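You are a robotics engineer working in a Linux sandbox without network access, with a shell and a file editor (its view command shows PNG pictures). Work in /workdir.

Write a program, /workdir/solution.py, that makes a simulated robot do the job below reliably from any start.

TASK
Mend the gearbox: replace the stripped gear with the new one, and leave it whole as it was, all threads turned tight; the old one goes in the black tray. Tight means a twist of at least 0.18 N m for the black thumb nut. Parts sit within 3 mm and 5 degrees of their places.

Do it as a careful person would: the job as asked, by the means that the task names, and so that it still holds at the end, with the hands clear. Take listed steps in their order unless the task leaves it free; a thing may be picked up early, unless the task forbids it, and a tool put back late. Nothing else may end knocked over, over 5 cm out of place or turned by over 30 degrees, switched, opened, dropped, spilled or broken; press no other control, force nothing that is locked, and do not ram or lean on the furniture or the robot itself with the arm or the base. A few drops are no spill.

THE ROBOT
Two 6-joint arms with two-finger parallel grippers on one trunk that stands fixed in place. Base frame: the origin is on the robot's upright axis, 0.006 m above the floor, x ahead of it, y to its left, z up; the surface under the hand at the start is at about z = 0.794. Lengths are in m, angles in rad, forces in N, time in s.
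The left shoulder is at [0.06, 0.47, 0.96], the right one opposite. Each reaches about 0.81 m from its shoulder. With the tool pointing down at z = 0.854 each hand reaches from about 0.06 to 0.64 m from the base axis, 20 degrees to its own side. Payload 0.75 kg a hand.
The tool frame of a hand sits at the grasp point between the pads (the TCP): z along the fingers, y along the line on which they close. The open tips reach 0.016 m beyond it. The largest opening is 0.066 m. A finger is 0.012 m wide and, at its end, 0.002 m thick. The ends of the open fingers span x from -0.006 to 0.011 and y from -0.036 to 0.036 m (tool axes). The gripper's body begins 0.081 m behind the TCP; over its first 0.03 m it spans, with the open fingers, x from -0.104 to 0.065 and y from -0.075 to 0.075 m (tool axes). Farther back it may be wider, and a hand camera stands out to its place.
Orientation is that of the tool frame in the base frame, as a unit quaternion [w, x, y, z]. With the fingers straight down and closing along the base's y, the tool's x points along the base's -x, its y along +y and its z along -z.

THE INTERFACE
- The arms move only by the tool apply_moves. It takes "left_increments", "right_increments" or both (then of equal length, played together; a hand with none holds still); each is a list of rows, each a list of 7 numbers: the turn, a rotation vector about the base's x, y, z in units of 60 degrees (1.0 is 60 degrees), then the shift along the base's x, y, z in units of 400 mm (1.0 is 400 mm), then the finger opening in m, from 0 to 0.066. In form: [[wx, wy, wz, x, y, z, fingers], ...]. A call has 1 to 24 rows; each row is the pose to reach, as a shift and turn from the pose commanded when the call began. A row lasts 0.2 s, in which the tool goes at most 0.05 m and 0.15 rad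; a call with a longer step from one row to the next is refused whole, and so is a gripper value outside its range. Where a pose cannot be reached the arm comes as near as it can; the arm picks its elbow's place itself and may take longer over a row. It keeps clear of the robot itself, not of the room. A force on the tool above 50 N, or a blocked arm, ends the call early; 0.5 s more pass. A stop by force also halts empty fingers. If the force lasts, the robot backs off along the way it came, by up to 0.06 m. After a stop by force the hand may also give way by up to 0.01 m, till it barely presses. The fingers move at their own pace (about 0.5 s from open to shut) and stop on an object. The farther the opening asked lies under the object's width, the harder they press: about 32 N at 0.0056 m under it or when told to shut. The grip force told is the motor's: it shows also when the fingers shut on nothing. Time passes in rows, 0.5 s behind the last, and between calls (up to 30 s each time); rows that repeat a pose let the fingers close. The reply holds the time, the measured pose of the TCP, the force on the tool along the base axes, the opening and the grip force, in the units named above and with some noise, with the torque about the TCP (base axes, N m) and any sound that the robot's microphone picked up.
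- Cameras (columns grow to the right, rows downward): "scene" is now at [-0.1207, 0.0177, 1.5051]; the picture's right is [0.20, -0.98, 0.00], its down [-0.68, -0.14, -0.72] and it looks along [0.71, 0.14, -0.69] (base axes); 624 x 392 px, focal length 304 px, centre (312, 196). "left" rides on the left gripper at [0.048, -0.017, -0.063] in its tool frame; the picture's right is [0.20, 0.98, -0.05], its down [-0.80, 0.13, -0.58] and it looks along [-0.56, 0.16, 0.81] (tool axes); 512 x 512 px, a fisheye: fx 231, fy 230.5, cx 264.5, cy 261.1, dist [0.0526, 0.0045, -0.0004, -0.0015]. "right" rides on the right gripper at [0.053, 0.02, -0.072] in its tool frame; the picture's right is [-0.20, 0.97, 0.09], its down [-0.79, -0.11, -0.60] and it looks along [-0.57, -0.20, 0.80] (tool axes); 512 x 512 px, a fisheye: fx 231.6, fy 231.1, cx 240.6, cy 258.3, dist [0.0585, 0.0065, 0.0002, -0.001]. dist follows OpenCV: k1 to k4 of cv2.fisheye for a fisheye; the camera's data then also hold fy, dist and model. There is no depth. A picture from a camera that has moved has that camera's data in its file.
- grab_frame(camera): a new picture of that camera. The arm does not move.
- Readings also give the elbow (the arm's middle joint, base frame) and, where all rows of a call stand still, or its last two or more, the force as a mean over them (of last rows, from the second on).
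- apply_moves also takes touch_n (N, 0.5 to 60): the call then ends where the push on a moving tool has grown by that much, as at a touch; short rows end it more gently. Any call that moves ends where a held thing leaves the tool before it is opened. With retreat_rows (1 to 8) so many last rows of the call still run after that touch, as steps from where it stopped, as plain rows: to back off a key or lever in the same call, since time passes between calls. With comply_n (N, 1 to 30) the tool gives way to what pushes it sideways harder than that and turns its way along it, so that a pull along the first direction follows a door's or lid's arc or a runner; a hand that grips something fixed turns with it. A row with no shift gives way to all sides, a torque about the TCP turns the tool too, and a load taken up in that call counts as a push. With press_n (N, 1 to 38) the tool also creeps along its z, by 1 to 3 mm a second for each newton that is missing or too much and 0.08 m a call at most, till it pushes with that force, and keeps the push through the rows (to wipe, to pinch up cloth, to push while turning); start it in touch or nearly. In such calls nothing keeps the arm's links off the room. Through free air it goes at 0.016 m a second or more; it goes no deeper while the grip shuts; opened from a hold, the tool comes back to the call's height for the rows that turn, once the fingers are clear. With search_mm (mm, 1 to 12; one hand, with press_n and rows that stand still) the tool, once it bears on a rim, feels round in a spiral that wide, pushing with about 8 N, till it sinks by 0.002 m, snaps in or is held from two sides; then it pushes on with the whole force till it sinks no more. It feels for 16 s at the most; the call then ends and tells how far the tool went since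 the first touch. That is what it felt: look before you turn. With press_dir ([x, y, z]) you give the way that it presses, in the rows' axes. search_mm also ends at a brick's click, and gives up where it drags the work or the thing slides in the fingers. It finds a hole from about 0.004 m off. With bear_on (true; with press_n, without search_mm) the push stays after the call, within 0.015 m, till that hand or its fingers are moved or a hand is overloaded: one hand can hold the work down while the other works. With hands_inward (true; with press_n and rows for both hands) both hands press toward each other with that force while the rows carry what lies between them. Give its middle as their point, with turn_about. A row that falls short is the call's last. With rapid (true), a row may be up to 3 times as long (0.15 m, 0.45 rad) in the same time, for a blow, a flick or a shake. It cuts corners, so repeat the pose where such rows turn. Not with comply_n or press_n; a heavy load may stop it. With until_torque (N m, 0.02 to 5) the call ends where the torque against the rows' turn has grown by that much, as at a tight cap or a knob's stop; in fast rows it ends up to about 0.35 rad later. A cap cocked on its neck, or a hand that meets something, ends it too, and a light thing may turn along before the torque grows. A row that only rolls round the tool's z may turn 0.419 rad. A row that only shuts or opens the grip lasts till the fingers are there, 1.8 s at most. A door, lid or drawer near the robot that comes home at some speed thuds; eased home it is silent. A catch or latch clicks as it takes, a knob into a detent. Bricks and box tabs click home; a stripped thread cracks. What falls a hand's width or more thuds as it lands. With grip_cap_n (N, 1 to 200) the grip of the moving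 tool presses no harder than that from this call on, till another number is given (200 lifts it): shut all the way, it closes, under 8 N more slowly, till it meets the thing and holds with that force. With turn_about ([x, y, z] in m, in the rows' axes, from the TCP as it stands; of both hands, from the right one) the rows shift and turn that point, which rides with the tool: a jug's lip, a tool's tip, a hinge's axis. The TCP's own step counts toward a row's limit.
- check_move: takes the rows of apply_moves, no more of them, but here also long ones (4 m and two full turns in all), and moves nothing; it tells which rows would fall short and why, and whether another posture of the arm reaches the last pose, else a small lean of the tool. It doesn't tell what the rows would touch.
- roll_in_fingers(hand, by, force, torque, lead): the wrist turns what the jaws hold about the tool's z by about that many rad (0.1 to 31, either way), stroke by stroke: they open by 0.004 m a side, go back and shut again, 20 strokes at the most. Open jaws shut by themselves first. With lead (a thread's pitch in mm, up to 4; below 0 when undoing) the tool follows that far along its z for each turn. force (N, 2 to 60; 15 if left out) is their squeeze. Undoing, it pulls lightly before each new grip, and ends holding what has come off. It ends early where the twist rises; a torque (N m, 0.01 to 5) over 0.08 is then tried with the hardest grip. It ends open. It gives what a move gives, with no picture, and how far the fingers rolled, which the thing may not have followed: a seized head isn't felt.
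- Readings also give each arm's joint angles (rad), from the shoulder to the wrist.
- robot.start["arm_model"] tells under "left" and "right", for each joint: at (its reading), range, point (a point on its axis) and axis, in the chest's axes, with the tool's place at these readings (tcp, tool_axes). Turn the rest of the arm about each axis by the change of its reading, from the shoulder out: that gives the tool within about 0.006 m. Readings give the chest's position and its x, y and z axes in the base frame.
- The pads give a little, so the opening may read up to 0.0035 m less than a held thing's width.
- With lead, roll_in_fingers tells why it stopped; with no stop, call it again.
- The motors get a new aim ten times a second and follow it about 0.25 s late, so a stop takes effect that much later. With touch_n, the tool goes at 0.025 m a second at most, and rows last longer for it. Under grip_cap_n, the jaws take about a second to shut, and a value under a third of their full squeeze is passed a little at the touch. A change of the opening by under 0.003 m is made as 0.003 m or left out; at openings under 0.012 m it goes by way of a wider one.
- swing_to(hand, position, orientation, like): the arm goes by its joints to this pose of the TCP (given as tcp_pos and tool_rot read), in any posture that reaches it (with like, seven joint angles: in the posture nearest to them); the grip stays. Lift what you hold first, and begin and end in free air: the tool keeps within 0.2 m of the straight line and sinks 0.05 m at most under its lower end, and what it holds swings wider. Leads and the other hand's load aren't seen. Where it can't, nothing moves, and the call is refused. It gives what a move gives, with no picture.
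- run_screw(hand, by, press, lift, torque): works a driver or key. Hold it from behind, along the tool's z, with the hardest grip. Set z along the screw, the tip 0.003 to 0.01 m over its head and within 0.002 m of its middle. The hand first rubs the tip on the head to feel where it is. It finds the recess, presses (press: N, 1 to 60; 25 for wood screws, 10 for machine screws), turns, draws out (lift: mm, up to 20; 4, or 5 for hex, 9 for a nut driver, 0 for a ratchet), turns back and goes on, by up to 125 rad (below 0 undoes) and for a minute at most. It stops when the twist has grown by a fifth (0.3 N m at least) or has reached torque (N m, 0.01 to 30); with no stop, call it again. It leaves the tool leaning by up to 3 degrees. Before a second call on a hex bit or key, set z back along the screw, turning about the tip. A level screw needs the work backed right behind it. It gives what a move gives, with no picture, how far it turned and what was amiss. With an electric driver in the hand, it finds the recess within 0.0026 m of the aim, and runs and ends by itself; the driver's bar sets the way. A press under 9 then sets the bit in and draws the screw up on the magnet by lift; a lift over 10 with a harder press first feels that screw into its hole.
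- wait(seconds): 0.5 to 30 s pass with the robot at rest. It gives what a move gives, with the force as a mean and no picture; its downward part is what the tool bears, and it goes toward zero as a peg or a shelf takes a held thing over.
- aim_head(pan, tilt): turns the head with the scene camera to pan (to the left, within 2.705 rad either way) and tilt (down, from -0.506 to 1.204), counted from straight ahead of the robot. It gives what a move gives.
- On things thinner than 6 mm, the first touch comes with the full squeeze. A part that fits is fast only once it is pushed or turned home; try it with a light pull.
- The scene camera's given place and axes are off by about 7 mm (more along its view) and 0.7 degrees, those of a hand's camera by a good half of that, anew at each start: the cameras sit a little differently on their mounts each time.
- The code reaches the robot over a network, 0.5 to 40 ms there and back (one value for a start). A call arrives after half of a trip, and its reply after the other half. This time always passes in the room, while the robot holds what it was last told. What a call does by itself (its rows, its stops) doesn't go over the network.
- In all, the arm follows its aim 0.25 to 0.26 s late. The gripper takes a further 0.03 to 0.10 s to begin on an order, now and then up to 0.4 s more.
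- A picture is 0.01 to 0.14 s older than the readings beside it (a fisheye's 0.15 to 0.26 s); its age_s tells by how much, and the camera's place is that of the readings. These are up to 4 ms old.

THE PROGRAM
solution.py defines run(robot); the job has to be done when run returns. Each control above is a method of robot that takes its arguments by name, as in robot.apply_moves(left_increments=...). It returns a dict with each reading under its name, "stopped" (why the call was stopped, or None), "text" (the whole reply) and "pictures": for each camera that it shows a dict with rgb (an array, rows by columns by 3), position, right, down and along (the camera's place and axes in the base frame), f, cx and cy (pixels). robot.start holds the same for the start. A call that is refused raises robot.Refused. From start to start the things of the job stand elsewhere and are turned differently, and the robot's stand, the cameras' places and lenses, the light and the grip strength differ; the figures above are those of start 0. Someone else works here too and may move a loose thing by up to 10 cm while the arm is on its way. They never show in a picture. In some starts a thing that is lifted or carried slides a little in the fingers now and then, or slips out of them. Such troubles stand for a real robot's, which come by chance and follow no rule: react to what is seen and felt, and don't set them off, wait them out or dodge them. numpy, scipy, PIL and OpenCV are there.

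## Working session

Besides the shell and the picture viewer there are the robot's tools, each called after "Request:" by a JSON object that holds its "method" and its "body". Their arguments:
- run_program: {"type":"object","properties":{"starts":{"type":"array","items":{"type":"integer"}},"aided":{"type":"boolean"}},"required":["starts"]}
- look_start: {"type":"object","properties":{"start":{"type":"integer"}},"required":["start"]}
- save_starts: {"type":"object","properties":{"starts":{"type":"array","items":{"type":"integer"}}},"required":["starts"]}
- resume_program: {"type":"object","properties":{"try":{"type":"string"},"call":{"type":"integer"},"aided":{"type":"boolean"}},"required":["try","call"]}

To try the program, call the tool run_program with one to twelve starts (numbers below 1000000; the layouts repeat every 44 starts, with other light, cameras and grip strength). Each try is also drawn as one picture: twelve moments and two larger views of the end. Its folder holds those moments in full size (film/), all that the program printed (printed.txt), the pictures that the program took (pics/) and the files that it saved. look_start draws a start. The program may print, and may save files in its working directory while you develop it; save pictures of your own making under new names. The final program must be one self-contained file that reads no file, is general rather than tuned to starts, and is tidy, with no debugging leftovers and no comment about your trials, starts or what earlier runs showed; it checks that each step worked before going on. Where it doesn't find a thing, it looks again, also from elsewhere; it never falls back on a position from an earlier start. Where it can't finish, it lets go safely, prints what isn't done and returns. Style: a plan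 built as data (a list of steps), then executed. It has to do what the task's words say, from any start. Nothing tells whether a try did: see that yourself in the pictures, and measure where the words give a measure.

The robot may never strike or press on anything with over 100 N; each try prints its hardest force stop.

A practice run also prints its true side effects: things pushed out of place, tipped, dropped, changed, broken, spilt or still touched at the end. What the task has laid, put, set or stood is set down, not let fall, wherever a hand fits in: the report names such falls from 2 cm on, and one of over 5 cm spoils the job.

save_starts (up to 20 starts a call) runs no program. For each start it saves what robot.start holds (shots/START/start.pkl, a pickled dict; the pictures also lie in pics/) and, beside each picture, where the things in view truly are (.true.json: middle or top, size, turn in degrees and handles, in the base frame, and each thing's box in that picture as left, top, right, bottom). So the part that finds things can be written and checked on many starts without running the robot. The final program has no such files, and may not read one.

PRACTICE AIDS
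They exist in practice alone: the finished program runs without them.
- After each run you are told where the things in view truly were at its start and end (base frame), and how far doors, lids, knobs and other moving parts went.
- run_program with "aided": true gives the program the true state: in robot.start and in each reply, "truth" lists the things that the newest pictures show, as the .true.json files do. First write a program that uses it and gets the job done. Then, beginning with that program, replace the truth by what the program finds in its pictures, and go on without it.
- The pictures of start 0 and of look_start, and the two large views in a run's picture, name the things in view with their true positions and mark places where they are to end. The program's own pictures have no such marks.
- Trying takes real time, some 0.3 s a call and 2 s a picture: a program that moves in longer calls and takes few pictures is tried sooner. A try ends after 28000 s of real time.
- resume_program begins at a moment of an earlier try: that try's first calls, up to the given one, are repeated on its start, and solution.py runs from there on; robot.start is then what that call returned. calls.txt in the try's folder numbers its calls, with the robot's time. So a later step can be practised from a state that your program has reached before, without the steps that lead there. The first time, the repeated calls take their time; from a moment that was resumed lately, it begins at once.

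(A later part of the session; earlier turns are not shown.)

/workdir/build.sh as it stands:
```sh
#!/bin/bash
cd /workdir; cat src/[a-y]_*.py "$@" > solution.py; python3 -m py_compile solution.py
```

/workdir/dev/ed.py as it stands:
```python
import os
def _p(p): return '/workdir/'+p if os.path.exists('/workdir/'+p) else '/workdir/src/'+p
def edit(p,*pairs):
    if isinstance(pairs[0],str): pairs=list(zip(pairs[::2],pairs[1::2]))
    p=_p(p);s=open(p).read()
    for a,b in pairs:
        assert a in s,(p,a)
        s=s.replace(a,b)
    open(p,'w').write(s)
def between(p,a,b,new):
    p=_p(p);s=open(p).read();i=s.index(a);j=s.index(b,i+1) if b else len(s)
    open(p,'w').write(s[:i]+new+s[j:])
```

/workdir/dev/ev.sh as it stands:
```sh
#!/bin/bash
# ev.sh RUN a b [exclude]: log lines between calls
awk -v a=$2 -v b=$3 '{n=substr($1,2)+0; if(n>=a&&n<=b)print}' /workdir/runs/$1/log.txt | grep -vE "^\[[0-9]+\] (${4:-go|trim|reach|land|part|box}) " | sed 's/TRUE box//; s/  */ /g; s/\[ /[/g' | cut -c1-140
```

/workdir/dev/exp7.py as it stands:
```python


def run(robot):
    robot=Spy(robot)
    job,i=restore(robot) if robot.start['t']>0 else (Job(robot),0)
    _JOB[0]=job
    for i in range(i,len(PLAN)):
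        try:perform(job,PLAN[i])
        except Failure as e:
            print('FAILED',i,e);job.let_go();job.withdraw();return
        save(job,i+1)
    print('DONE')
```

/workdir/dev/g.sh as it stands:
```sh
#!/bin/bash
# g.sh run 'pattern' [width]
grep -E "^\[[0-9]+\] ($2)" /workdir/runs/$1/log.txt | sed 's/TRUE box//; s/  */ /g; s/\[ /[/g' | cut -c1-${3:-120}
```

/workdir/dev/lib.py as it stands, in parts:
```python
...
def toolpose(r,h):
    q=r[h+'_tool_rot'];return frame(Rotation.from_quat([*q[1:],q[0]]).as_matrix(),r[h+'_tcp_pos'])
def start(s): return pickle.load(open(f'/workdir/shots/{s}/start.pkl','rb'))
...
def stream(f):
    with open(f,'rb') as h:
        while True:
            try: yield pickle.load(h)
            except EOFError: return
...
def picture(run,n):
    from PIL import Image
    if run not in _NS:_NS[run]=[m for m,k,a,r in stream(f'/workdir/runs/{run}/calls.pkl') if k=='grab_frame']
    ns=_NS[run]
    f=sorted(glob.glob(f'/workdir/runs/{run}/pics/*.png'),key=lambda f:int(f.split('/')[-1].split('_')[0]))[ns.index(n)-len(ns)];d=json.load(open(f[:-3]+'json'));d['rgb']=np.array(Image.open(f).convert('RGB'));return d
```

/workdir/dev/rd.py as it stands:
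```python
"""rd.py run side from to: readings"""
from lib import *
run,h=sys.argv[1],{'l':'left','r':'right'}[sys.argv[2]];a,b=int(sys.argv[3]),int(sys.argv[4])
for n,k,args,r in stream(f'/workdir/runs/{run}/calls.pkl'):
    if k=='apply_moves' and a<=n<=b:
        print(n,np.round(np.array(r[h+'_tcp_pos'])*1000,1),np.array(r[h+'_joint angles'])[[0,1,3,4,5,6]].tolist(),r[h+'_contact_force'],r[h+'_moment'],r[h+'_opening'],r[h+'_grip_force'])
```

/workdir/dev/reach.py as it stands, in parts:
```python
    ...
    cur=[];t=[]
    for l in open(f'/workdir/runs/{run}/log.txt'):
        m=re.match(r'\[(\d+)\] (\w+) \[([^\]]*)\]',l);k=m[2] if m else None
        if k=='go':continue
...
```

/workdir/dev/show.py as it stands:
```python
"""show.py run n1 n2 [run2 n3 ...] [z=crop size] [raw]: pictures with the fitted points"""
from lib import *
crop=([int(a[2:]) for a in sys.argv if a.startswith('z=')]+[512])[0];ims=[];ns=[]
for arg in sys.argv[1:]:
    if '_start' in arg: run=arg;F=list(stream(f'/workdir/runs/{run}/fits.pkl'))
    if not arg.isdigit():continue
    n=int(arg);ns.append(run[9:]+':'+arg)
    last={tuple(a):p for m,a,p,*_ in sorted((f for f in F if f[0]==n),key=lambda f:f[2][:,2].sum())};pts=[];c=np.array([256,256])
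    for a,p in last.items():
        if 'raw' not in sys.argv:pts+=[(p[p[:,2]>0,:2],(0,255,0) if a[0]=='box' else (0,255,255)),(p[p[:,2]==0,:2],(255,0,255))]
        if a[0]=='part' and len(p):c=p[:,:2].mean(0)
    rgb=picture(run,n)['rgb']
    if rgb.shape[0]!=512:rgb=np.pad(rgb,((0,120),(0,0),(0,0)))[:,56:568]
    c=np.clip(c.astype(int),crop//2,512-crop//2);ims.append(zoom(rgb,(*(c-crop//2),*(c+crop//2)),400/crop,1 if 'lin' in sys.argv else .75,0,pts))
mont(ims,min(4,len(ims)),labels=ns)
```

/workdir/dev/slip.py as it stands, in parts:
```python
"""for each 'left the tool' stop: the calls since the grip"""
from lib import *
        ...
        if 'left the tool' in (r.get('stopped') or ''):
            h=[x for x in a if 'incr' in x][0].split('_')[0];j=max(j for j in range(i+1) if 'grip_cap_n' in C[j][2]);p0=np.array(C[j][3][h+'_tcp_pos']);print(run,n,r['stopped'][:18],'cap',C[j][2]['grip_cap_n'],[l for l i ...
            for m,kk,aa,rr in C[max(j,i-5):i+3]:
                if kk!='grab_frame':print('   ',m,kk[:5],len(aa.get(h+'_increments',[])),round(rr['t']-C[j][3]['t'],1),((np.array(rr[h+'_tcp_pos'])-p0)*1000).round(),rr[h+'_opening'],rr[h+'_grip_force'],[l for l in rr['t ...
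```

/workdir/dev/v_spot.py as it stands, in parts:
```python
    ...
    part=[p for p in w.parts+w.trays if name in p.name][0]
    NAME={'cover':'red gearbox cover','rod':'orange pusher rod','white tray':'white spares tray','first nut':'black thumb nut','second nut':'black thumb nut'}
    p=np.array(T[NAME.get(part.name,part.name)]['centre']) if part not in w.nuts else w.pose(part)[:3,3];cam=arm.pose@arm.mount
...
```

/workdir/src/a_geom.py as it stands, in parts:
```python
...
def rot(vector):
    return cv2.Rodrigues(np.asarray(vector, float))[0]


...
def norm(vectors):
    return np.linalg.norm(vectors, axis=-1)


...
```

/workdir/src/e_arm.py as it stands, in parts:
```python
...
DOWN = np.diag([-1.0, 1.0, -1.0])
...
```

```bash
cd /workdir/dev; cat > holds.py <<'EOF'
"""per grip: the part's grip point (x,z in tool axes) and tilt at each picture"""
from lib import *
import re
GR={'first nut':(0,0,5.5),'second nut':(0,0,5.5),'cover':(0,0,0),'rod':(27,0,3)}
for run in [a for a in sys.argv[1:] if '_' in a]:
    C={n:(k,a,r) for n,k,a,r in stream(f'/workdir/runs/{run}/calls.pkl')};grips=[n for n,(k,a,r) in C.items() if 'grip_cap_n' in a];S={}
    for l in open(f'/workdir/runs/{run}/log.txt'):
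        n=int(l[1:l.index(']')]);w=l.split()
        if w[1]=='part':name=' '.join(x for x in w[2:4] if x.isalpha())
        if w[1]=='hold':
            p,r=[np.array(x.split(),float) for x in re.findall(r'\[([^\]]*)\]',l)[1:3]];g=p+DOWN@rot(r/1000)@GR.get(name,(0,0,9))
            S.setdefault((max(m for m in grips if m<n),name),[]).append((g[0],g[2],(DOWN@rot(r/1000))[0,2]*100,C[n-1][2]['t']))
        if 'left the tool' in l and w[1]=='MISHAP':S.setdefault((max(m for m in grips if m<=n),name),[]).append((99,99,99,C[n][2]['t']))
    print(run,len(S),'grips')
    for (n,name),v in S.items():
        v=np.array(v)
        if (np.ptp(v[:,:3],axis=0)>[2,2.3,10]).any():print('  ',n,name,C[n][1]['grip_cap_n'],' '.join(f'{t-C[n][2]["t"]:.0f}s:{x:.1f},{z:.1f},{a:.0f}' for x,z,a,t in v))
EOF
python3 holds.py 023_start{133,134,135,136,137,138,140,154} 022_start{0,22,4,6,7}; python3 rd.py 023_start135 l 915 948 | cut -c1-130
```

```text
023_start133 43 grips
   583 new gear 25 1s:1.4,17.3,-10 3s:1.2,17.6,-10 10s:1.4,15.7,0 13s:1.5,15.4,0 34s:1.2,16.1,2
   751 cover 25 1s:2.9,18.5,-20 4s:3.0,18.4,-20 6s:99.0,99.0,99
   1069 second nut 25 1s:-0.5,17.7,-3 3s:-0.7,17.9,-3 11s:-0.8,18.1,-3 13s:-0.7,17.9,-2 22s:-2.5,11.3,-3 27s:-1.8,8.2,-3
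023_start134 18 grips
023_start135 39 grips
   706 first nut 25 1s:0.6,14.6,-2 3s:0.5,14.6,-2 12s:0.4,14.8,-2 19s:0.3,14.9,-2 37s:-0.3,7.3,-2 42s:-0.3,7.6,-3
   921 second nut 25 1s:0.2,18.5,-1 3s:0.1,18.5,-0 13s:-0.4,20.0,-1 18s:-0.0,21.2,-4
023_start136 22 grips
   578 cover 25 1s:2.7,16.2,1 3s:2.7,16.2,1 8s:99.0,99.0,99
023_start137 39 grips
   572 rod 25 1s:3.4,23.7,-1 4s:3.3,23.4,-1 15s:3.1,23.4,-3 19s:3.0,23.3,-4 37s:5.2,22.0,-25 41s:5.2,21.3,-27 66s:5.6,20.9,-32
   728 first nut 25 1s:1.2,15.2,-2 3s:1.2,15.2,-2 11s:1.3,15.0,-3 14s:1.2,15.0,-3 22s:1.0,13.2,-4 27s:0.9,12.5,-4
   919 second nut 25 1s:-0.7,15.5,-1 3s:-0.6,15.5,-2 12s:-0.6,15.4,-2 14s:-0.6,15.5,-2 40s:-0.9,9.7,-3 45s:-0.5,7.0,-4
023_start138 35 grips
   580 rod 25 1s:6.7,23.6,3 3s:6.9,22.8,-5 11s:7.4,22.4,-7 14s:7.9,21.8,-4 31s:8.0,21.1,-10
   664 cover 25 1s:3.0,17.6,-10 3s:2.9,17.6,-10 6s:99.0,99.0,99
   749 first nut 25 1s:-1.0,15.9,-2 3s:-1.0,15.9,-2 12s:-1.0,16.0,-2 16s:-1.9,15.7,-8 22s:-1.6,6.1,-8 27s:2.8,5.6,-7
   1119 second nut 25 1s:-0.7,13.5,-3 3s:-0.7,13.5,-3 15s:-0.7,13.5,-2 19s:-0.1,13.3,4 26s:99.0,99.0,99
023_start140 38 grips
   605 first nut 25 1s:0.9,14.0,-4 3s:0.8,14.2,-5 11s:0.6,14.4,-5 13s:0.7,14.5,-4 18s:0.2,14.9,-8 23s:0.5,12.0,-9
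023_start154 36 grips
   530 green gear 25 1s:3.2,16.0,9 3s:3.2,16.0,9 14s:2.6,18.7,11 16s:2.7,18.5,12 26s:2.7,18.7,12
   597 rod 25 1s:-0.1,15.6,-0 3s:-0.0,15.7,-0 10s:-0.3,15.7,-3 14s:-0.3,15.8,-4 48s:0.0,15.6,-9 51s:0.0,15.7,-9 96s:0.4,15.5,-14 100s:0.4,15.5,-14 111s:0.6,15.4,-16
022_start0 44 grips
   500 new gear 25 1s:2.8,16.7,-8 3s:3.2,14.3,-0
   777 first nut 25 1s:0.2,13.6,-2 3s:0.1,13.6,-3 15s:0.5,13.2,-4 17s:0.5,13.1,-4 30s:0.2,13.1,-10 35s:-0.0,10.2,-10
022_start22 26 grips
   450 new gear 25 1s:1.7,16.4,-18 3s:1.6,16.5,-17 9s:2.4,15.2,-22 12s:2.5,15.2,-23 28s:3.5,13.9,-29
022_start4 18 grips
022_start6 24 grips
022_start7 39 grips
   578 rod 25 1s:0.3,16.1,2 3s:0.1,15.8,0 14s:-0.1,15.8,-3 23s:-0.1,15.8,-2 53s:0.3,15.5,-8
   648 cover 25 1s:2.6,17.5,20 3s:2.6,17.5,20 8s:2.6,17.5,20 11s:2.0,20.2,20 18s:2.0,20.1,20
   691 first nut 25 1s:-0.4,15.2,-3 3s:-0.4,15.3,-4 11s:-0.4,15.2,-2 14s:-0.4,15.2,-2 34s:-0.8,15.4,-7 39s:-0.5,12.3,-8
915 [389.6 312.7 834.5] [0.428, 0.278, 2.014, 0.042, 0.848, -1.412] [0.5, 0.3, -4.1] [-0.05, -0.16, -0.02] 0.0384 0.0
916 [390.1 313.  834.9] [0.428, 0.278, 2.012, 0.038, 0.848, -1.415] [-1.3, -0.2, -1.8] [-0.04, -0.14, -0.02] 0.0384 0.0
917 [390.6 313.4 835. ] [0.426, 0.278, 2.012, 0.042, 0.85, -1.417] [0.6, -0.9, -0.8] [-0.01, -0.14, -0.07] 0.0384 0.1
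918 [390.3 314.1 835.1] [0.426, 0.278, 2.012, 0.037, 0.852, -1.415] [2.5, -1.0, -1.5] [-0.09, -0.11, 0.04] 0.0384 0.1
919 [387.8 314.8 835.1] [0.426, 0.278, 2.012, 0.038, 0.864, -1.414] [-1.0, 0.7, -0.9] [0.0, -0.13, -0.03] 0.0384 0.1
920 [388.6 313.2 834.9] [0.428, 0.278, 2.012, 0.042, 0.855, -1.415] [0.8, -0.2, -1.3] [0.01, -0.16, -0.03] 0.0384 0.0
921 [388.6 313.1 834.9] [0.428, 0.278, 2.012, 0.042, 0.855, -1.412] [0.3, 0.1, 0.6] [-0.09, -0.16, 0.03] 0.0229 22.8
924 [389.9 312.1 845.2] [0.428, 0.255, 2.004, 0.045, 0.881, -1.414] [0.1, -0.2, -2.6] [0.01, -0.16, 0.02] 0.0228 22.3
927 [390.9 311.4 928.2] [0.426, 0.11, 1.887, 0.04, 1.136, -1.405] [-0.4, -0.8, -3.9] [-0.07, -0.11, 0.03] 0.0228 23.0
928 [438.3 127.2 920.7] [0.726, 0.588, 1.169, 0.026, 1.386, -0.038] [-0.9, 0.2, 0.3] [0.13, 0.09, 0.0] 0.0228 22.6
929 [435.7 129.2 910.9] [0.724, 0.588, 1.204, 0.031, 1.358, -0.042] [1.0, -0.8, 1.7] [0.16, 0.13, 0.01] 0.0228 22.5
930 [434.7 130.5 907. ] [0.723, 0.609, 1.183, 0.033, 1.388, 2.897] [-5.2, 4.4, -1.0] [-0.01, -0.05, -0.02] 0.0228 23.0
933 [436.9 130.5 893. ] [0.721, 0.634, 1.189, 0.033, 1.363, 2.889] [1.4, -0.7, 5.7] [0.07, 0.12, 0.01] 0.0228 22.6
934 [438.7 129.  891.6] [0.723, 0.632, 1.196, 0.028, 1.342, 2.89] [5.7, -4.9, 1.6] [0.09, 0.26, -0.01] 0.0223 21.3
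935 [438.8 129.1 891.6] [0.721, 0.628, 1.203, 0.03, 1.335, 2.896] [7.3, -6.0, -2.2] [0.14, 0.15, -0.06] 0.0223 21.2
936 [437.4 130.1 892.7] [0.723, 0.634, 1.189, 0.031, 1.363, 2.897] [-5.6, 5.0, -1.8] [-0.12, -0.1, -0.01] 0.0223 21.1
939 [437.1 130.1 891.2] [0.723, 0.639, 1.185, 0.03, 1.365, 2.902] [-6.9, 5.8, 11.4] [-0.05, -0.03, 0.0] 0.0223 21.9
940 [437.2 130.  891.1] [0.723, 0.639, 1.185, 0.03, 1.365, 2.902] [-1.7, 1.8, 14.9] [0.15, 0.14, -0.03] 0.0223 21.4
941 [437.5 129.5 886.7] [0.723, 0.648, 1.185, 0.03, 1.36, 2.902] [-1.7, -0.1, 16.0] [0.15, 0.05, -0.04] 0.0225 22.2
942 [436.3 130.5 886.4] [0.724, 0.651, 1.178, 0.024, 1.375, 2.896] [-2.2, 2.7, 2.9] [-0.16, -0.15, 0.08] 0.0226 22.0
943 [436.4 130.4 886.2] [0.726, 0.656, 1.171, 0.021, 1.381, 2.896] [-3.5, 3.9, 12.4] [-0.08, -0.15, 0.01] 0.0226 22.1
944 [436.3 130.6 880.8] [0.726, 0.667, 1.169, 0.021, 1.379, 2.894] [-2.7, 3.3, 14.8] [0.0, -0.01, 0.0] 0.0229 22.9
948 [436.4 130.7 880.9] [0.726, 0.668, 1.168, 0.021, 1.384, 2.894] [-6.3, 5.7, -0.9] [-0.08, -0.15, 0.0] 0.0226 22.2
```

```bash
cd /workdir/dev; ./ev.sh 023_start135 1140 1150 'part|box'; python3 rd.py 023_start135 l 1138 1153 | cut -c1-130; ./ev.sh 023_start133 296 345 'part|box|go|trim'; python3 show.py 023_start135 1140 1160 023_start133 $(./g.sh 023_start133 hold | awk '{n=substr($1,2)+0; if(n<327)m=n}END{print m}') 338 023_start138 775 1135 raw 2>&1 | tail -1
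```

```text
[1140] hold 0.0226 [-0.4 0. 21.4] [-2.8 6.7 -0. ] True
[1140] nut -1.12 0.0226 4.25
[1144] go [3.3 -15.8 6.6 -7.5 -11.1 4.3] 2.9
[1144] reach [1. -0.5 0. -1.9 -7. -1.5] [2.5 -15.8 6.6 -4. -4. 4. ]
[1144] trim [1. -0.5 -0. ] [2.5 -15.8 6.6 -4. -4. 4. ]
[1145] trim [-1.2 2.2 0. ] [0.3 0.1 3.4 -1.9 11.4 4. ]
[1146] trim [-0.8 -0.6 0. ] [-0.1 -0.4 1.7 6.1 0.8 1. ]
[1147] trim [0.8 -0.5 0. ] [-0.2 0.8 -1.6 -0.3 2.4 1. ]
[1148] trim [0.1 0.7 -0. ] [-0.4 1.1 -0.9 -0.5 2.3 -1. ]
[1149] MISHAP the fingers do not hold the second nut
[1150] letgo second nut 0.0 True [435.9 129. 857.2]
1138 [437.2 130.5 881.9] [0.716, 0.611, 1.267, 0.047, 1.262, -2.686] [-0.8, -0.1, 1.5] [0.11, 0.16, -0.03] 0.0226 32.7
1141 [437.2 130.6 881.9] [0.716, 0.611, 1.267, 0.047, 1.262, -2.686] [-1.3, 0.6, -0.6] [0.1, -0.22, -0.02] 0.0226 33.3
1142 [436.  130.1 882. ] [0.716, 0.611, 1.267, 0.052, 1.265, -2.686] [-1.5, 1.0, -1.5] [0.06, -0.02, 0.02] 0.0415 0.0
1143 [435.8 131.4 882.6] [0.716, 0.607, 1.269, 0.045, 1.267, 2.892] [-5.5, 4.3, -1.8] [-0.05, -0.15, -0.05] 0.0415 0.0
1144 [435.8 131.4 882.8] [0.719, 0.607, 1.269, 0.037, 1.267, 2.899] [0.6, 0.6, -1.1] [0.02, 0.14, -0.05] 0.0415 0.7
1145 [438.  128.8 882.9] [0.721, 0.606, 1.269, 0.035, 1.251, 2.899] [3.5, -3.3, -0.3] [-0.03, -0.13, 0.0] 0.0415 0.0
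1146 [437.5 131.6 882.6] [0.721, 0.606, 1.269, 0.024, 1.262, 2.902] [0.3, -0.1, -1.4] [-0.09, -0.13, -0.01] 0.0415 0.0
1147 [436.  131.4 881.8] [0.723, 0.606, 1.274, 0.03, 1.26, 2.902] [-1.8, 1.5, -2.1] [-0.05, -0.18, -0.05] 0.0415 0.0
1148 [436.7 130.3 881.9] [0.723, 0.606, 1.274, 0.03, 1.253, 2.904] [-1.3, 1.5, -1.3] [-0.07, -0.11, 0.0] 0.0415 0.0
1149 [436.6 130.3 881.9] [0.723, 0.606, 1.274, 0.03, 1.253, 2.904] [0.4, -1.1, 0.3] [0.13, 0.07, -0.05] 0.0 25.6
1151 [436.6 130.3 881.9] [0.723, 0.606, 1.274, 0.03, 1.253, 2.904] [0.5, -0.9, -0.2] [0.11, 0.03, -0.03] 0.0 26.0
1152 [436.8 130.1 881.9] [0.723, 0.606, 1.274, 0.03, 1.253, 2.904] [4.2, -2.6, 0.2] [0.11, 0.05, -0.02] 0.0379 0.1
1153 [437.7 129.2 904.7] [0.723, 0.583, 1.236, 0.03, 1.307, 2.904] [-0.2, -0.8, -3.0] [-0.06, -0.17, 0.01] 0.0379 0.0
[300] reach [0.1 2. 2.3 -3.9 0.3 5.3] [0.3 22. -9. 1.9 4. -0.2]
[301] reach [0.2 3.1 4. 9.9 -1.9 2.4] [2.5 21.3 -9. 1.4 4. -4. ]
[302] reach [-0.5 -1. -1.5 1.5 4. -2.8] [0.7 10.1 0.5 4. -2. -4. ]
[303] reach [0.3 -1.2 -0.4 -3.2 -3.4 -2. ] [-2.5 -21.8 9. -0.8 -4. -0.9]
[310] hold 0.0251 [5.6 -0.1 18.6] [1.2 -46.2 -0. ] True
[310] nut 12.02 0.0251 14.66
[313] hold 0.0251 [5.6 -0.1 18.4] [2.3 -57.8 0.1] True
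[313] nut 14.96 0.0251 17.44
[316] hold 0.0251 [5.6 -0.1 18.5] [1.5 -59.2 0. ] True
[316] nut 14.92 0.0251 17.43
[322] reach [0.1 0.8 2.2 -0.4 2.6 4.3] [-2.5 22. -2.2 4. 4. -2.8]
[323] reach [-0.1 0.4 2.6 -2.5 -6.6 4.6] [0.7 19.1 -9. -3. 4. -3.8]
[324] reach [-1.7 -1.1 -2.7 -3. 0.1 0.1] [2.5 -20.1 5.7 -4. -4. -0.9]
[325] reach [0.3 0.2 0.7 0.3 4.6 -0.9] [0.8 -19.5 2. 0. 2.9 2.2]
[327] REPLY apply_moves stopped in row 8 (right hand): the held thing left the tool; the commanded pose is now the measured one []
[327] MISHAP stopped in row 8 (right hand): the held thing left the tool; the commanded pose is now the measured one
[329] letgo second nut 0.0 True [369.7 -40.3 857.3]
[336] booked cover right 4.1 [408.6 -291.2 799.8]
[336] booked second nut right 2.8 [458.6 -91.2 799.8]
[336] booked rod right 2.8 [471.1 -191.2 799.8]
[336] booked green gear left 3.3 [458.6 221.3 799.8]
[340] look True
[345] reach [-1.1 0.5 -3.7 48.4 -13.7 3. ] [-2.5 -22. 9. 4. -4. -4. ]
ValueError: 1160 is not in list
```

```bash
cd /workdir/dev; python3 - <<'EOF'
from ed import *
edit('dev/show.py',"    n=int(arg);ns.append(run[9:]+':'+arg)","    N=[m for m,k,a,r in stream(f'/workdir/runs/{run}/calls.pkl') if k=='grab_frame'];n=min(N,key=lambda m:abs(m-int(arg)));ns.append(run[9:]+':'+str(n))")
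EOF
./g.sh 023_start133 'nut' | awk '{printf "%s %s (%s); ",$1,$3,$5}' | cut -c1-700; echo; ./g.sh 023_start135 'nut|hold' | awk '{n=substr($1,2)+0; if(n>960&&n<1150) {if($2=="nut")printf "%s %s (%s); ",$1,$3,$5}}'; python3 show.py 023_start135 938 946 1140 1163 023_start133 294 310 340 023_start138 1135 z=300
```

```text
[108] 0.98 (7.99); [112] 2.27 (8.94); [124] 3.31 (10.39); [135] 4.0 (9.49); [138] 4.03 (9.48); [149] 5.1 (11.87); [152] 5.25 (11.88); [161] 6.14 (12.15); [164] 6.21 (12.19); [173] 6.98 (12.11); [176] 9.16 (14.17); [179] 13.37 (18.47); [217] 0.87 (8.33); [221] 1.81 (9.58); [235] 2.59 (10.11); [248] 3.53 (11.44); [251] 3.6 (11.46); [260] 4.5 (10.3); [263] 4.67 (10.34); [273] 5.46 (11.93); [276] 5.59 (11.97); [288] 10.57 (16.06); [291] 12.75 (18.27); [294] 12.86 (18.26); [310] 12.02 (14.66); [313] 14.96 (17.44); [316] 14.92 (17.43); [352] 6.34 (10.74); [356] 12.87 (17.73); [359] 19.33 (24.27); [872] 5.24 (9.13); [884] 4.36 (6.36); [898] 3.32 (9.88); [912] 2.44 (7.7); [946] 1.99 (5.82); [991] 0.

[996] 2.73 (8.58); [1036] 1.55 (9.02); [1069] 1.15 (4.73); [1107] -0.04 (6.27); [1140] -1.12 (4.25); 
```

View /workdir/dev/m.png

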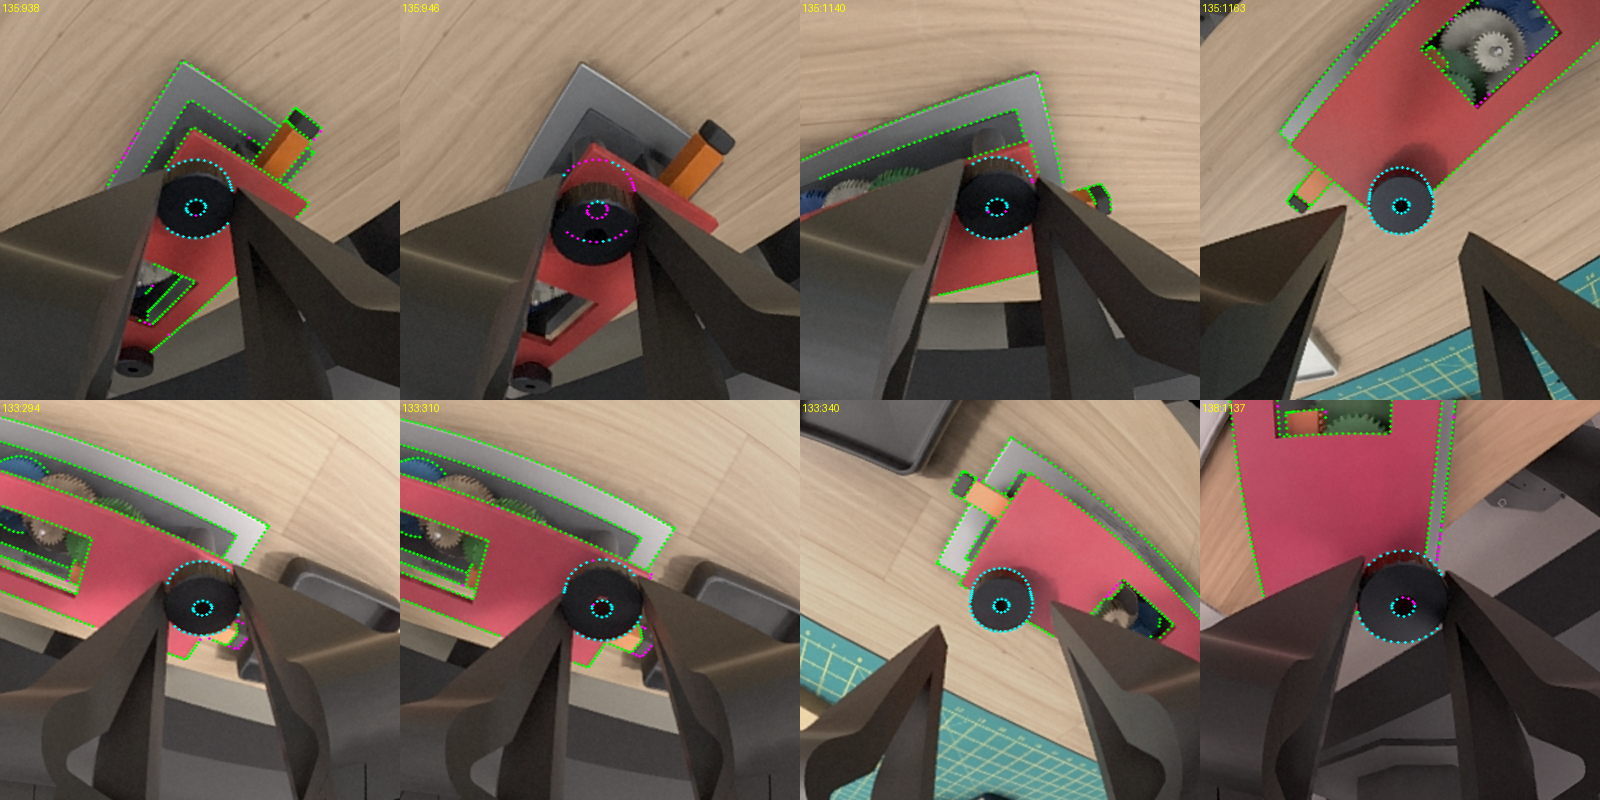

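```bash
cd /workdir/dev; cat > lands.py <<'EOF'
from lib import *
for run in sys.argv[1:]:
    C={n:(k,a,r) for n,k,a,r in stream(f'/workdir/runs/{run}/calls.pkl')};last=0;print('\n'+run,end='');name=''
    for l in open(f'/workdir/runs/{run}/log.txt'):
        n=int(l[1:l.index(']')]);w=l.split()
        if w[1]=='part':name=w[2][:3]
        if w[1]=='land':
            k,a,r=C[n];h=[x for x in a if 'incr' in x][0].split('_')[0]
            if n!=last+1:print(f' | {n}{name}',end=' ')
            print(f"{-float(w[2]):.0f}/{r[h+'_contact_force'][2]:.0f}",end=' ');last=n
EOF
python3 lands.py 023_start{133,135,137,154}
```

```text
023_start133 | 189fir 3/4 -0/8 -0/14  | 368sec -0/6 0/12  | 398cov 1/5 0/6 0/16  | 430rod 1/5 0/6 0/13  | 465gre -0/8 0/16  | 503bla 1/6 0/7 1/10 -0/8 1/8 -1/9 0/9  | 558bla 1/6 -0/7 1/8 -1/6 1/8 0/6 0/7  | 603new -0/3 0/7  | 607new 1/2 0/2 7/2  | 611new -0/12 -0/14  | 663gre 4/-0 2/4 1/3 0/6 10/1  | 669gre 0/14 0/14  | 717rod 7/2  | 719rod 1/11 -0/10 0/14  | 748cov 0/11 0/17  | 784cov 1/5 0/8 0/14  | 807cov 3/4 1/1  | 810cov 2/11 -0/10 0/16  | 863fir 4/1 2/2 -0/5 0/11  | 1084sec 5/16 0/21 4/21  | 1088sec 0/22 1/20 -0/14 0/20 
023_start135 | 174fir 0/7 0/14  | 294sec 2/6 -0/8 0/14  | 326cov 0/15 0/22  | 354rod 4/13 -0/13 0/13  | 387gre 0/15 1/20 0/11 0/18  | 425bla 3/6 0/8 0/14  | 462new 0/10 -0/14  | 499new 3/2 2/3  | 502new 0/9 0/14  | 553gre 5/2 1/5 0/5 9/1  | 558gre -0/16 0/18  | 602rod 5/1 3/2  | 605rod 0/7 0/11 0/7 0/11  | 611rod -0/4 -0/11  | 662cov 1/5 -0/7 0/13  | 682cov 3/1 3/1  | 685cov 0/17 -0/21  | 728fir 7/5 0/12 2/15  | 732fir 0/14 3/15 0/14 2/15 0/13 1/17 -0/17 -0/18  | 939sec 2/11 0/15 4/16  | 943sec 0/12 5/15 
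023_start137 | 167fir 1/14 -0/14 0/14  | 270sec 0/11 1/18 0/15 1/17 0/14 1/16 0/15 0/17  | 309cov 0/17 0/18  | 343rod 1/15 -0/13 0/14  | 379gre 0/17 1/22 -0/15 0/19  | 413str 3/4 0/5 1/12 -0/8 0/11  | 452bla 1/11 0/12 0/13  | 496new 1/2 4/1 1/1 3/0 2/1  | 502new 2/4 -0/5 0/11  | 540gre 3/3 0/4 9/1  | 544gre 0/15 0/18  | 594rod 6/1 7/-1  | 597rod 1/6 0/6 2/10 0/8 1/12 -0/8 1/12  | 621rod 3/1 3/1 4/-1  | 625rod 1/1 0/4 1/10 -0/8 0/11  | 680cov 0/6 0/17  | 698cov 1/2 -0/3 0/9  | 703cov 0/3 5/4  | 706cov 0/11 0/16  | 743fir 4/3 0/9 1/13 0/12  | 748fir 0/11 0/15  | 946sec 8/4 0/9 3/14  | 950sec 1/16 -0/14 1/16 -0/16 0/17 
023_start154 | 173fir 2/5 0/10 0/16  | 274sec 3/3 0/8 0/12  | 310cov -0/9 0/16  | 340rod 2/6 0/7 2/13 -0/10 0/16  | 379gre 0/17 0/18  | 417bla 3/2 1/8 -0/8 0/12  | 453new 2/9 0/9 1/14 -0/8 0/18  | 499new 9/0 8/2  | 502new 0/20 0/23  | 548gre 3/6 8/1  | 551gre 0/16 -0/18  | 615rod 4/1 3/2  | 618rod 0/15 0/15  | 622rod -0/11 -0/13  | 626rod 0/8 0/13  | 630rod 0/12 -0/13  | 649rod 4/2  | 651rod 1/10 0/10 1/19 -0/12 -0/15  | 658rod -0/11 0/15  | 662rod -0/9 -0/16  | 666rod -0/16 -0/16  | 678rod 2/1 1/3 4/1  | 682rod 1/13 0/12 0/11  | 711cov 3/11 -0/5 0/13  | 733cov 5/1 5/1  | 736cov 0/17 0/21  | 776fir 2/-1 4/3 0/8 0/15  | 929sec 5/2  | 931sec 0/15 0/16 
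```

```bash
cd /workdir/dev; python3 - <<'EOF'
from lib import *
for d in sorted(glob.glob('/workdir/runs/02[23]_*')):
    last=None;D={'left':[],'right':[]};U={'left':[],'right':[]}
    for n,k,a,r in stream(d+'/calls.pkl'):
        if k=='apply_moves':
            h=[x for x in a if 'incr' in x][0].split('_')[0]
            if last:
                dp=np.subtract(r[h+'_tcp_pos'],last[h+'_tcp_pos'])
                if norm(dp[:2])<.4*abs(dp[2]) and abs(dp[2])>.006 and r[h+'_grip_force']<3:(U if dp[2]>0 else D)[h].append(r[h+'_contact_force'][2])
        if k!='grab_frame':last=r
    print(d[-8:],*[f'{h[0]} down {np.percentile(D[h],[0,50,90,100]).round()} up {np.percentile(U[h],[10,50,90]).round()}' for h in D if D[h]])
EOF
```

```text
2_start0 l down [-0.  2.  3. 13.] up [-4. -3. -1.] r down [2. 2. 3. 4.] up [-4. -3. -2.]
_start22 l down [ 1.  2.  3. 13.] up [-4. -3. -3.] r down [-0.  2.  3.  4.] up [-4. -3. -1.]
_start35 l down [2. 2. 3. 7.] up [-5. -4. -3.] r down [ 2.  2.  3. 15.] up [-4. -4. -1.]
2_start4 l down [2. 2. 2. 2.] up [-4. -4. -3.] r down [-0.  2.  8. 14.] up [-4. -3. -1.]
2_start6 l down [-2.  2.  3.  3.] up [-4. -4. -2.] r down [-1.  9. 21. 26.] up [-3. -2. -0.]
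2_start7 l down [-2.  2.  3.  3.] up [-4. -3. -1.] r down [1. 2. 3. 3.] up [-4. -4. -3.]
start133 l down [1. 2. 3. 3.] up [-4. -3. -1.] r down [-1.  2.  3.  5.] up [-4. -2.  1.]
start134 l down [2. 3. 3. 3.] up [-4. -4. -2.] r down [-2.  2.  3. 24.] up [-5. -4. -2.]
start135 l down [-1.  2.  3. 16.] up [-4. -3. -1.] r down [2. 2. 2. 3.] up [-3. -3. -0.]
start136 l down [0. 2. 3. 5.] up [-4. -3. -2.] r down [-0.  2.  3.  3.] up [-4. -4. -2.]
start137 l down [-2.  2.  3.  8.] up [-4. -4. -2.] r down [1. 2. 3. 3.] up [-4. -4. -3.]
start138 l down [-2.  2.  3.  4.] up [-4. -4. -1.] r down [1. 2. 2. 2.] up [-5. -3. -1.]
start140 l down [2. 3. 3. 3.] up [-4. -4. -4.] r down [1. 2. 3. 4.] up [-4. -3. -1.]
start154 l down [-1.  2.  3.  4.] up [-4. -3. -1.] r down [2. 2. 3. 3.] up [-4. -4. -3.]
```

```bash
cd /workdir && wc -l src/*.py && cat dbg.sh && ls
```

```text
   97 src/a_geom.py
   44 src/b_view.py
  239 src/c_fit.py
   47 src/d_models.py
  277 src/e_arm.py
  243 src/f_world.py
   53 src/g_bench.py
  168 src/h_plan.py
  178 src/i_job.py
  470 src/j_skills.py
   56 src/z_plan.py
 1872 total
#!/bin/bash
cd /workdir; ./build.sh src/z_plan.py dev/note.py dev/exp7.py "$@"; python3 -m pyflakes solution.py 2>/dev/null | grep -v redefinition
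__pycache__
build.sh
dbg.sh
dev
pics
runs
shots
solution.py
src
start0
```

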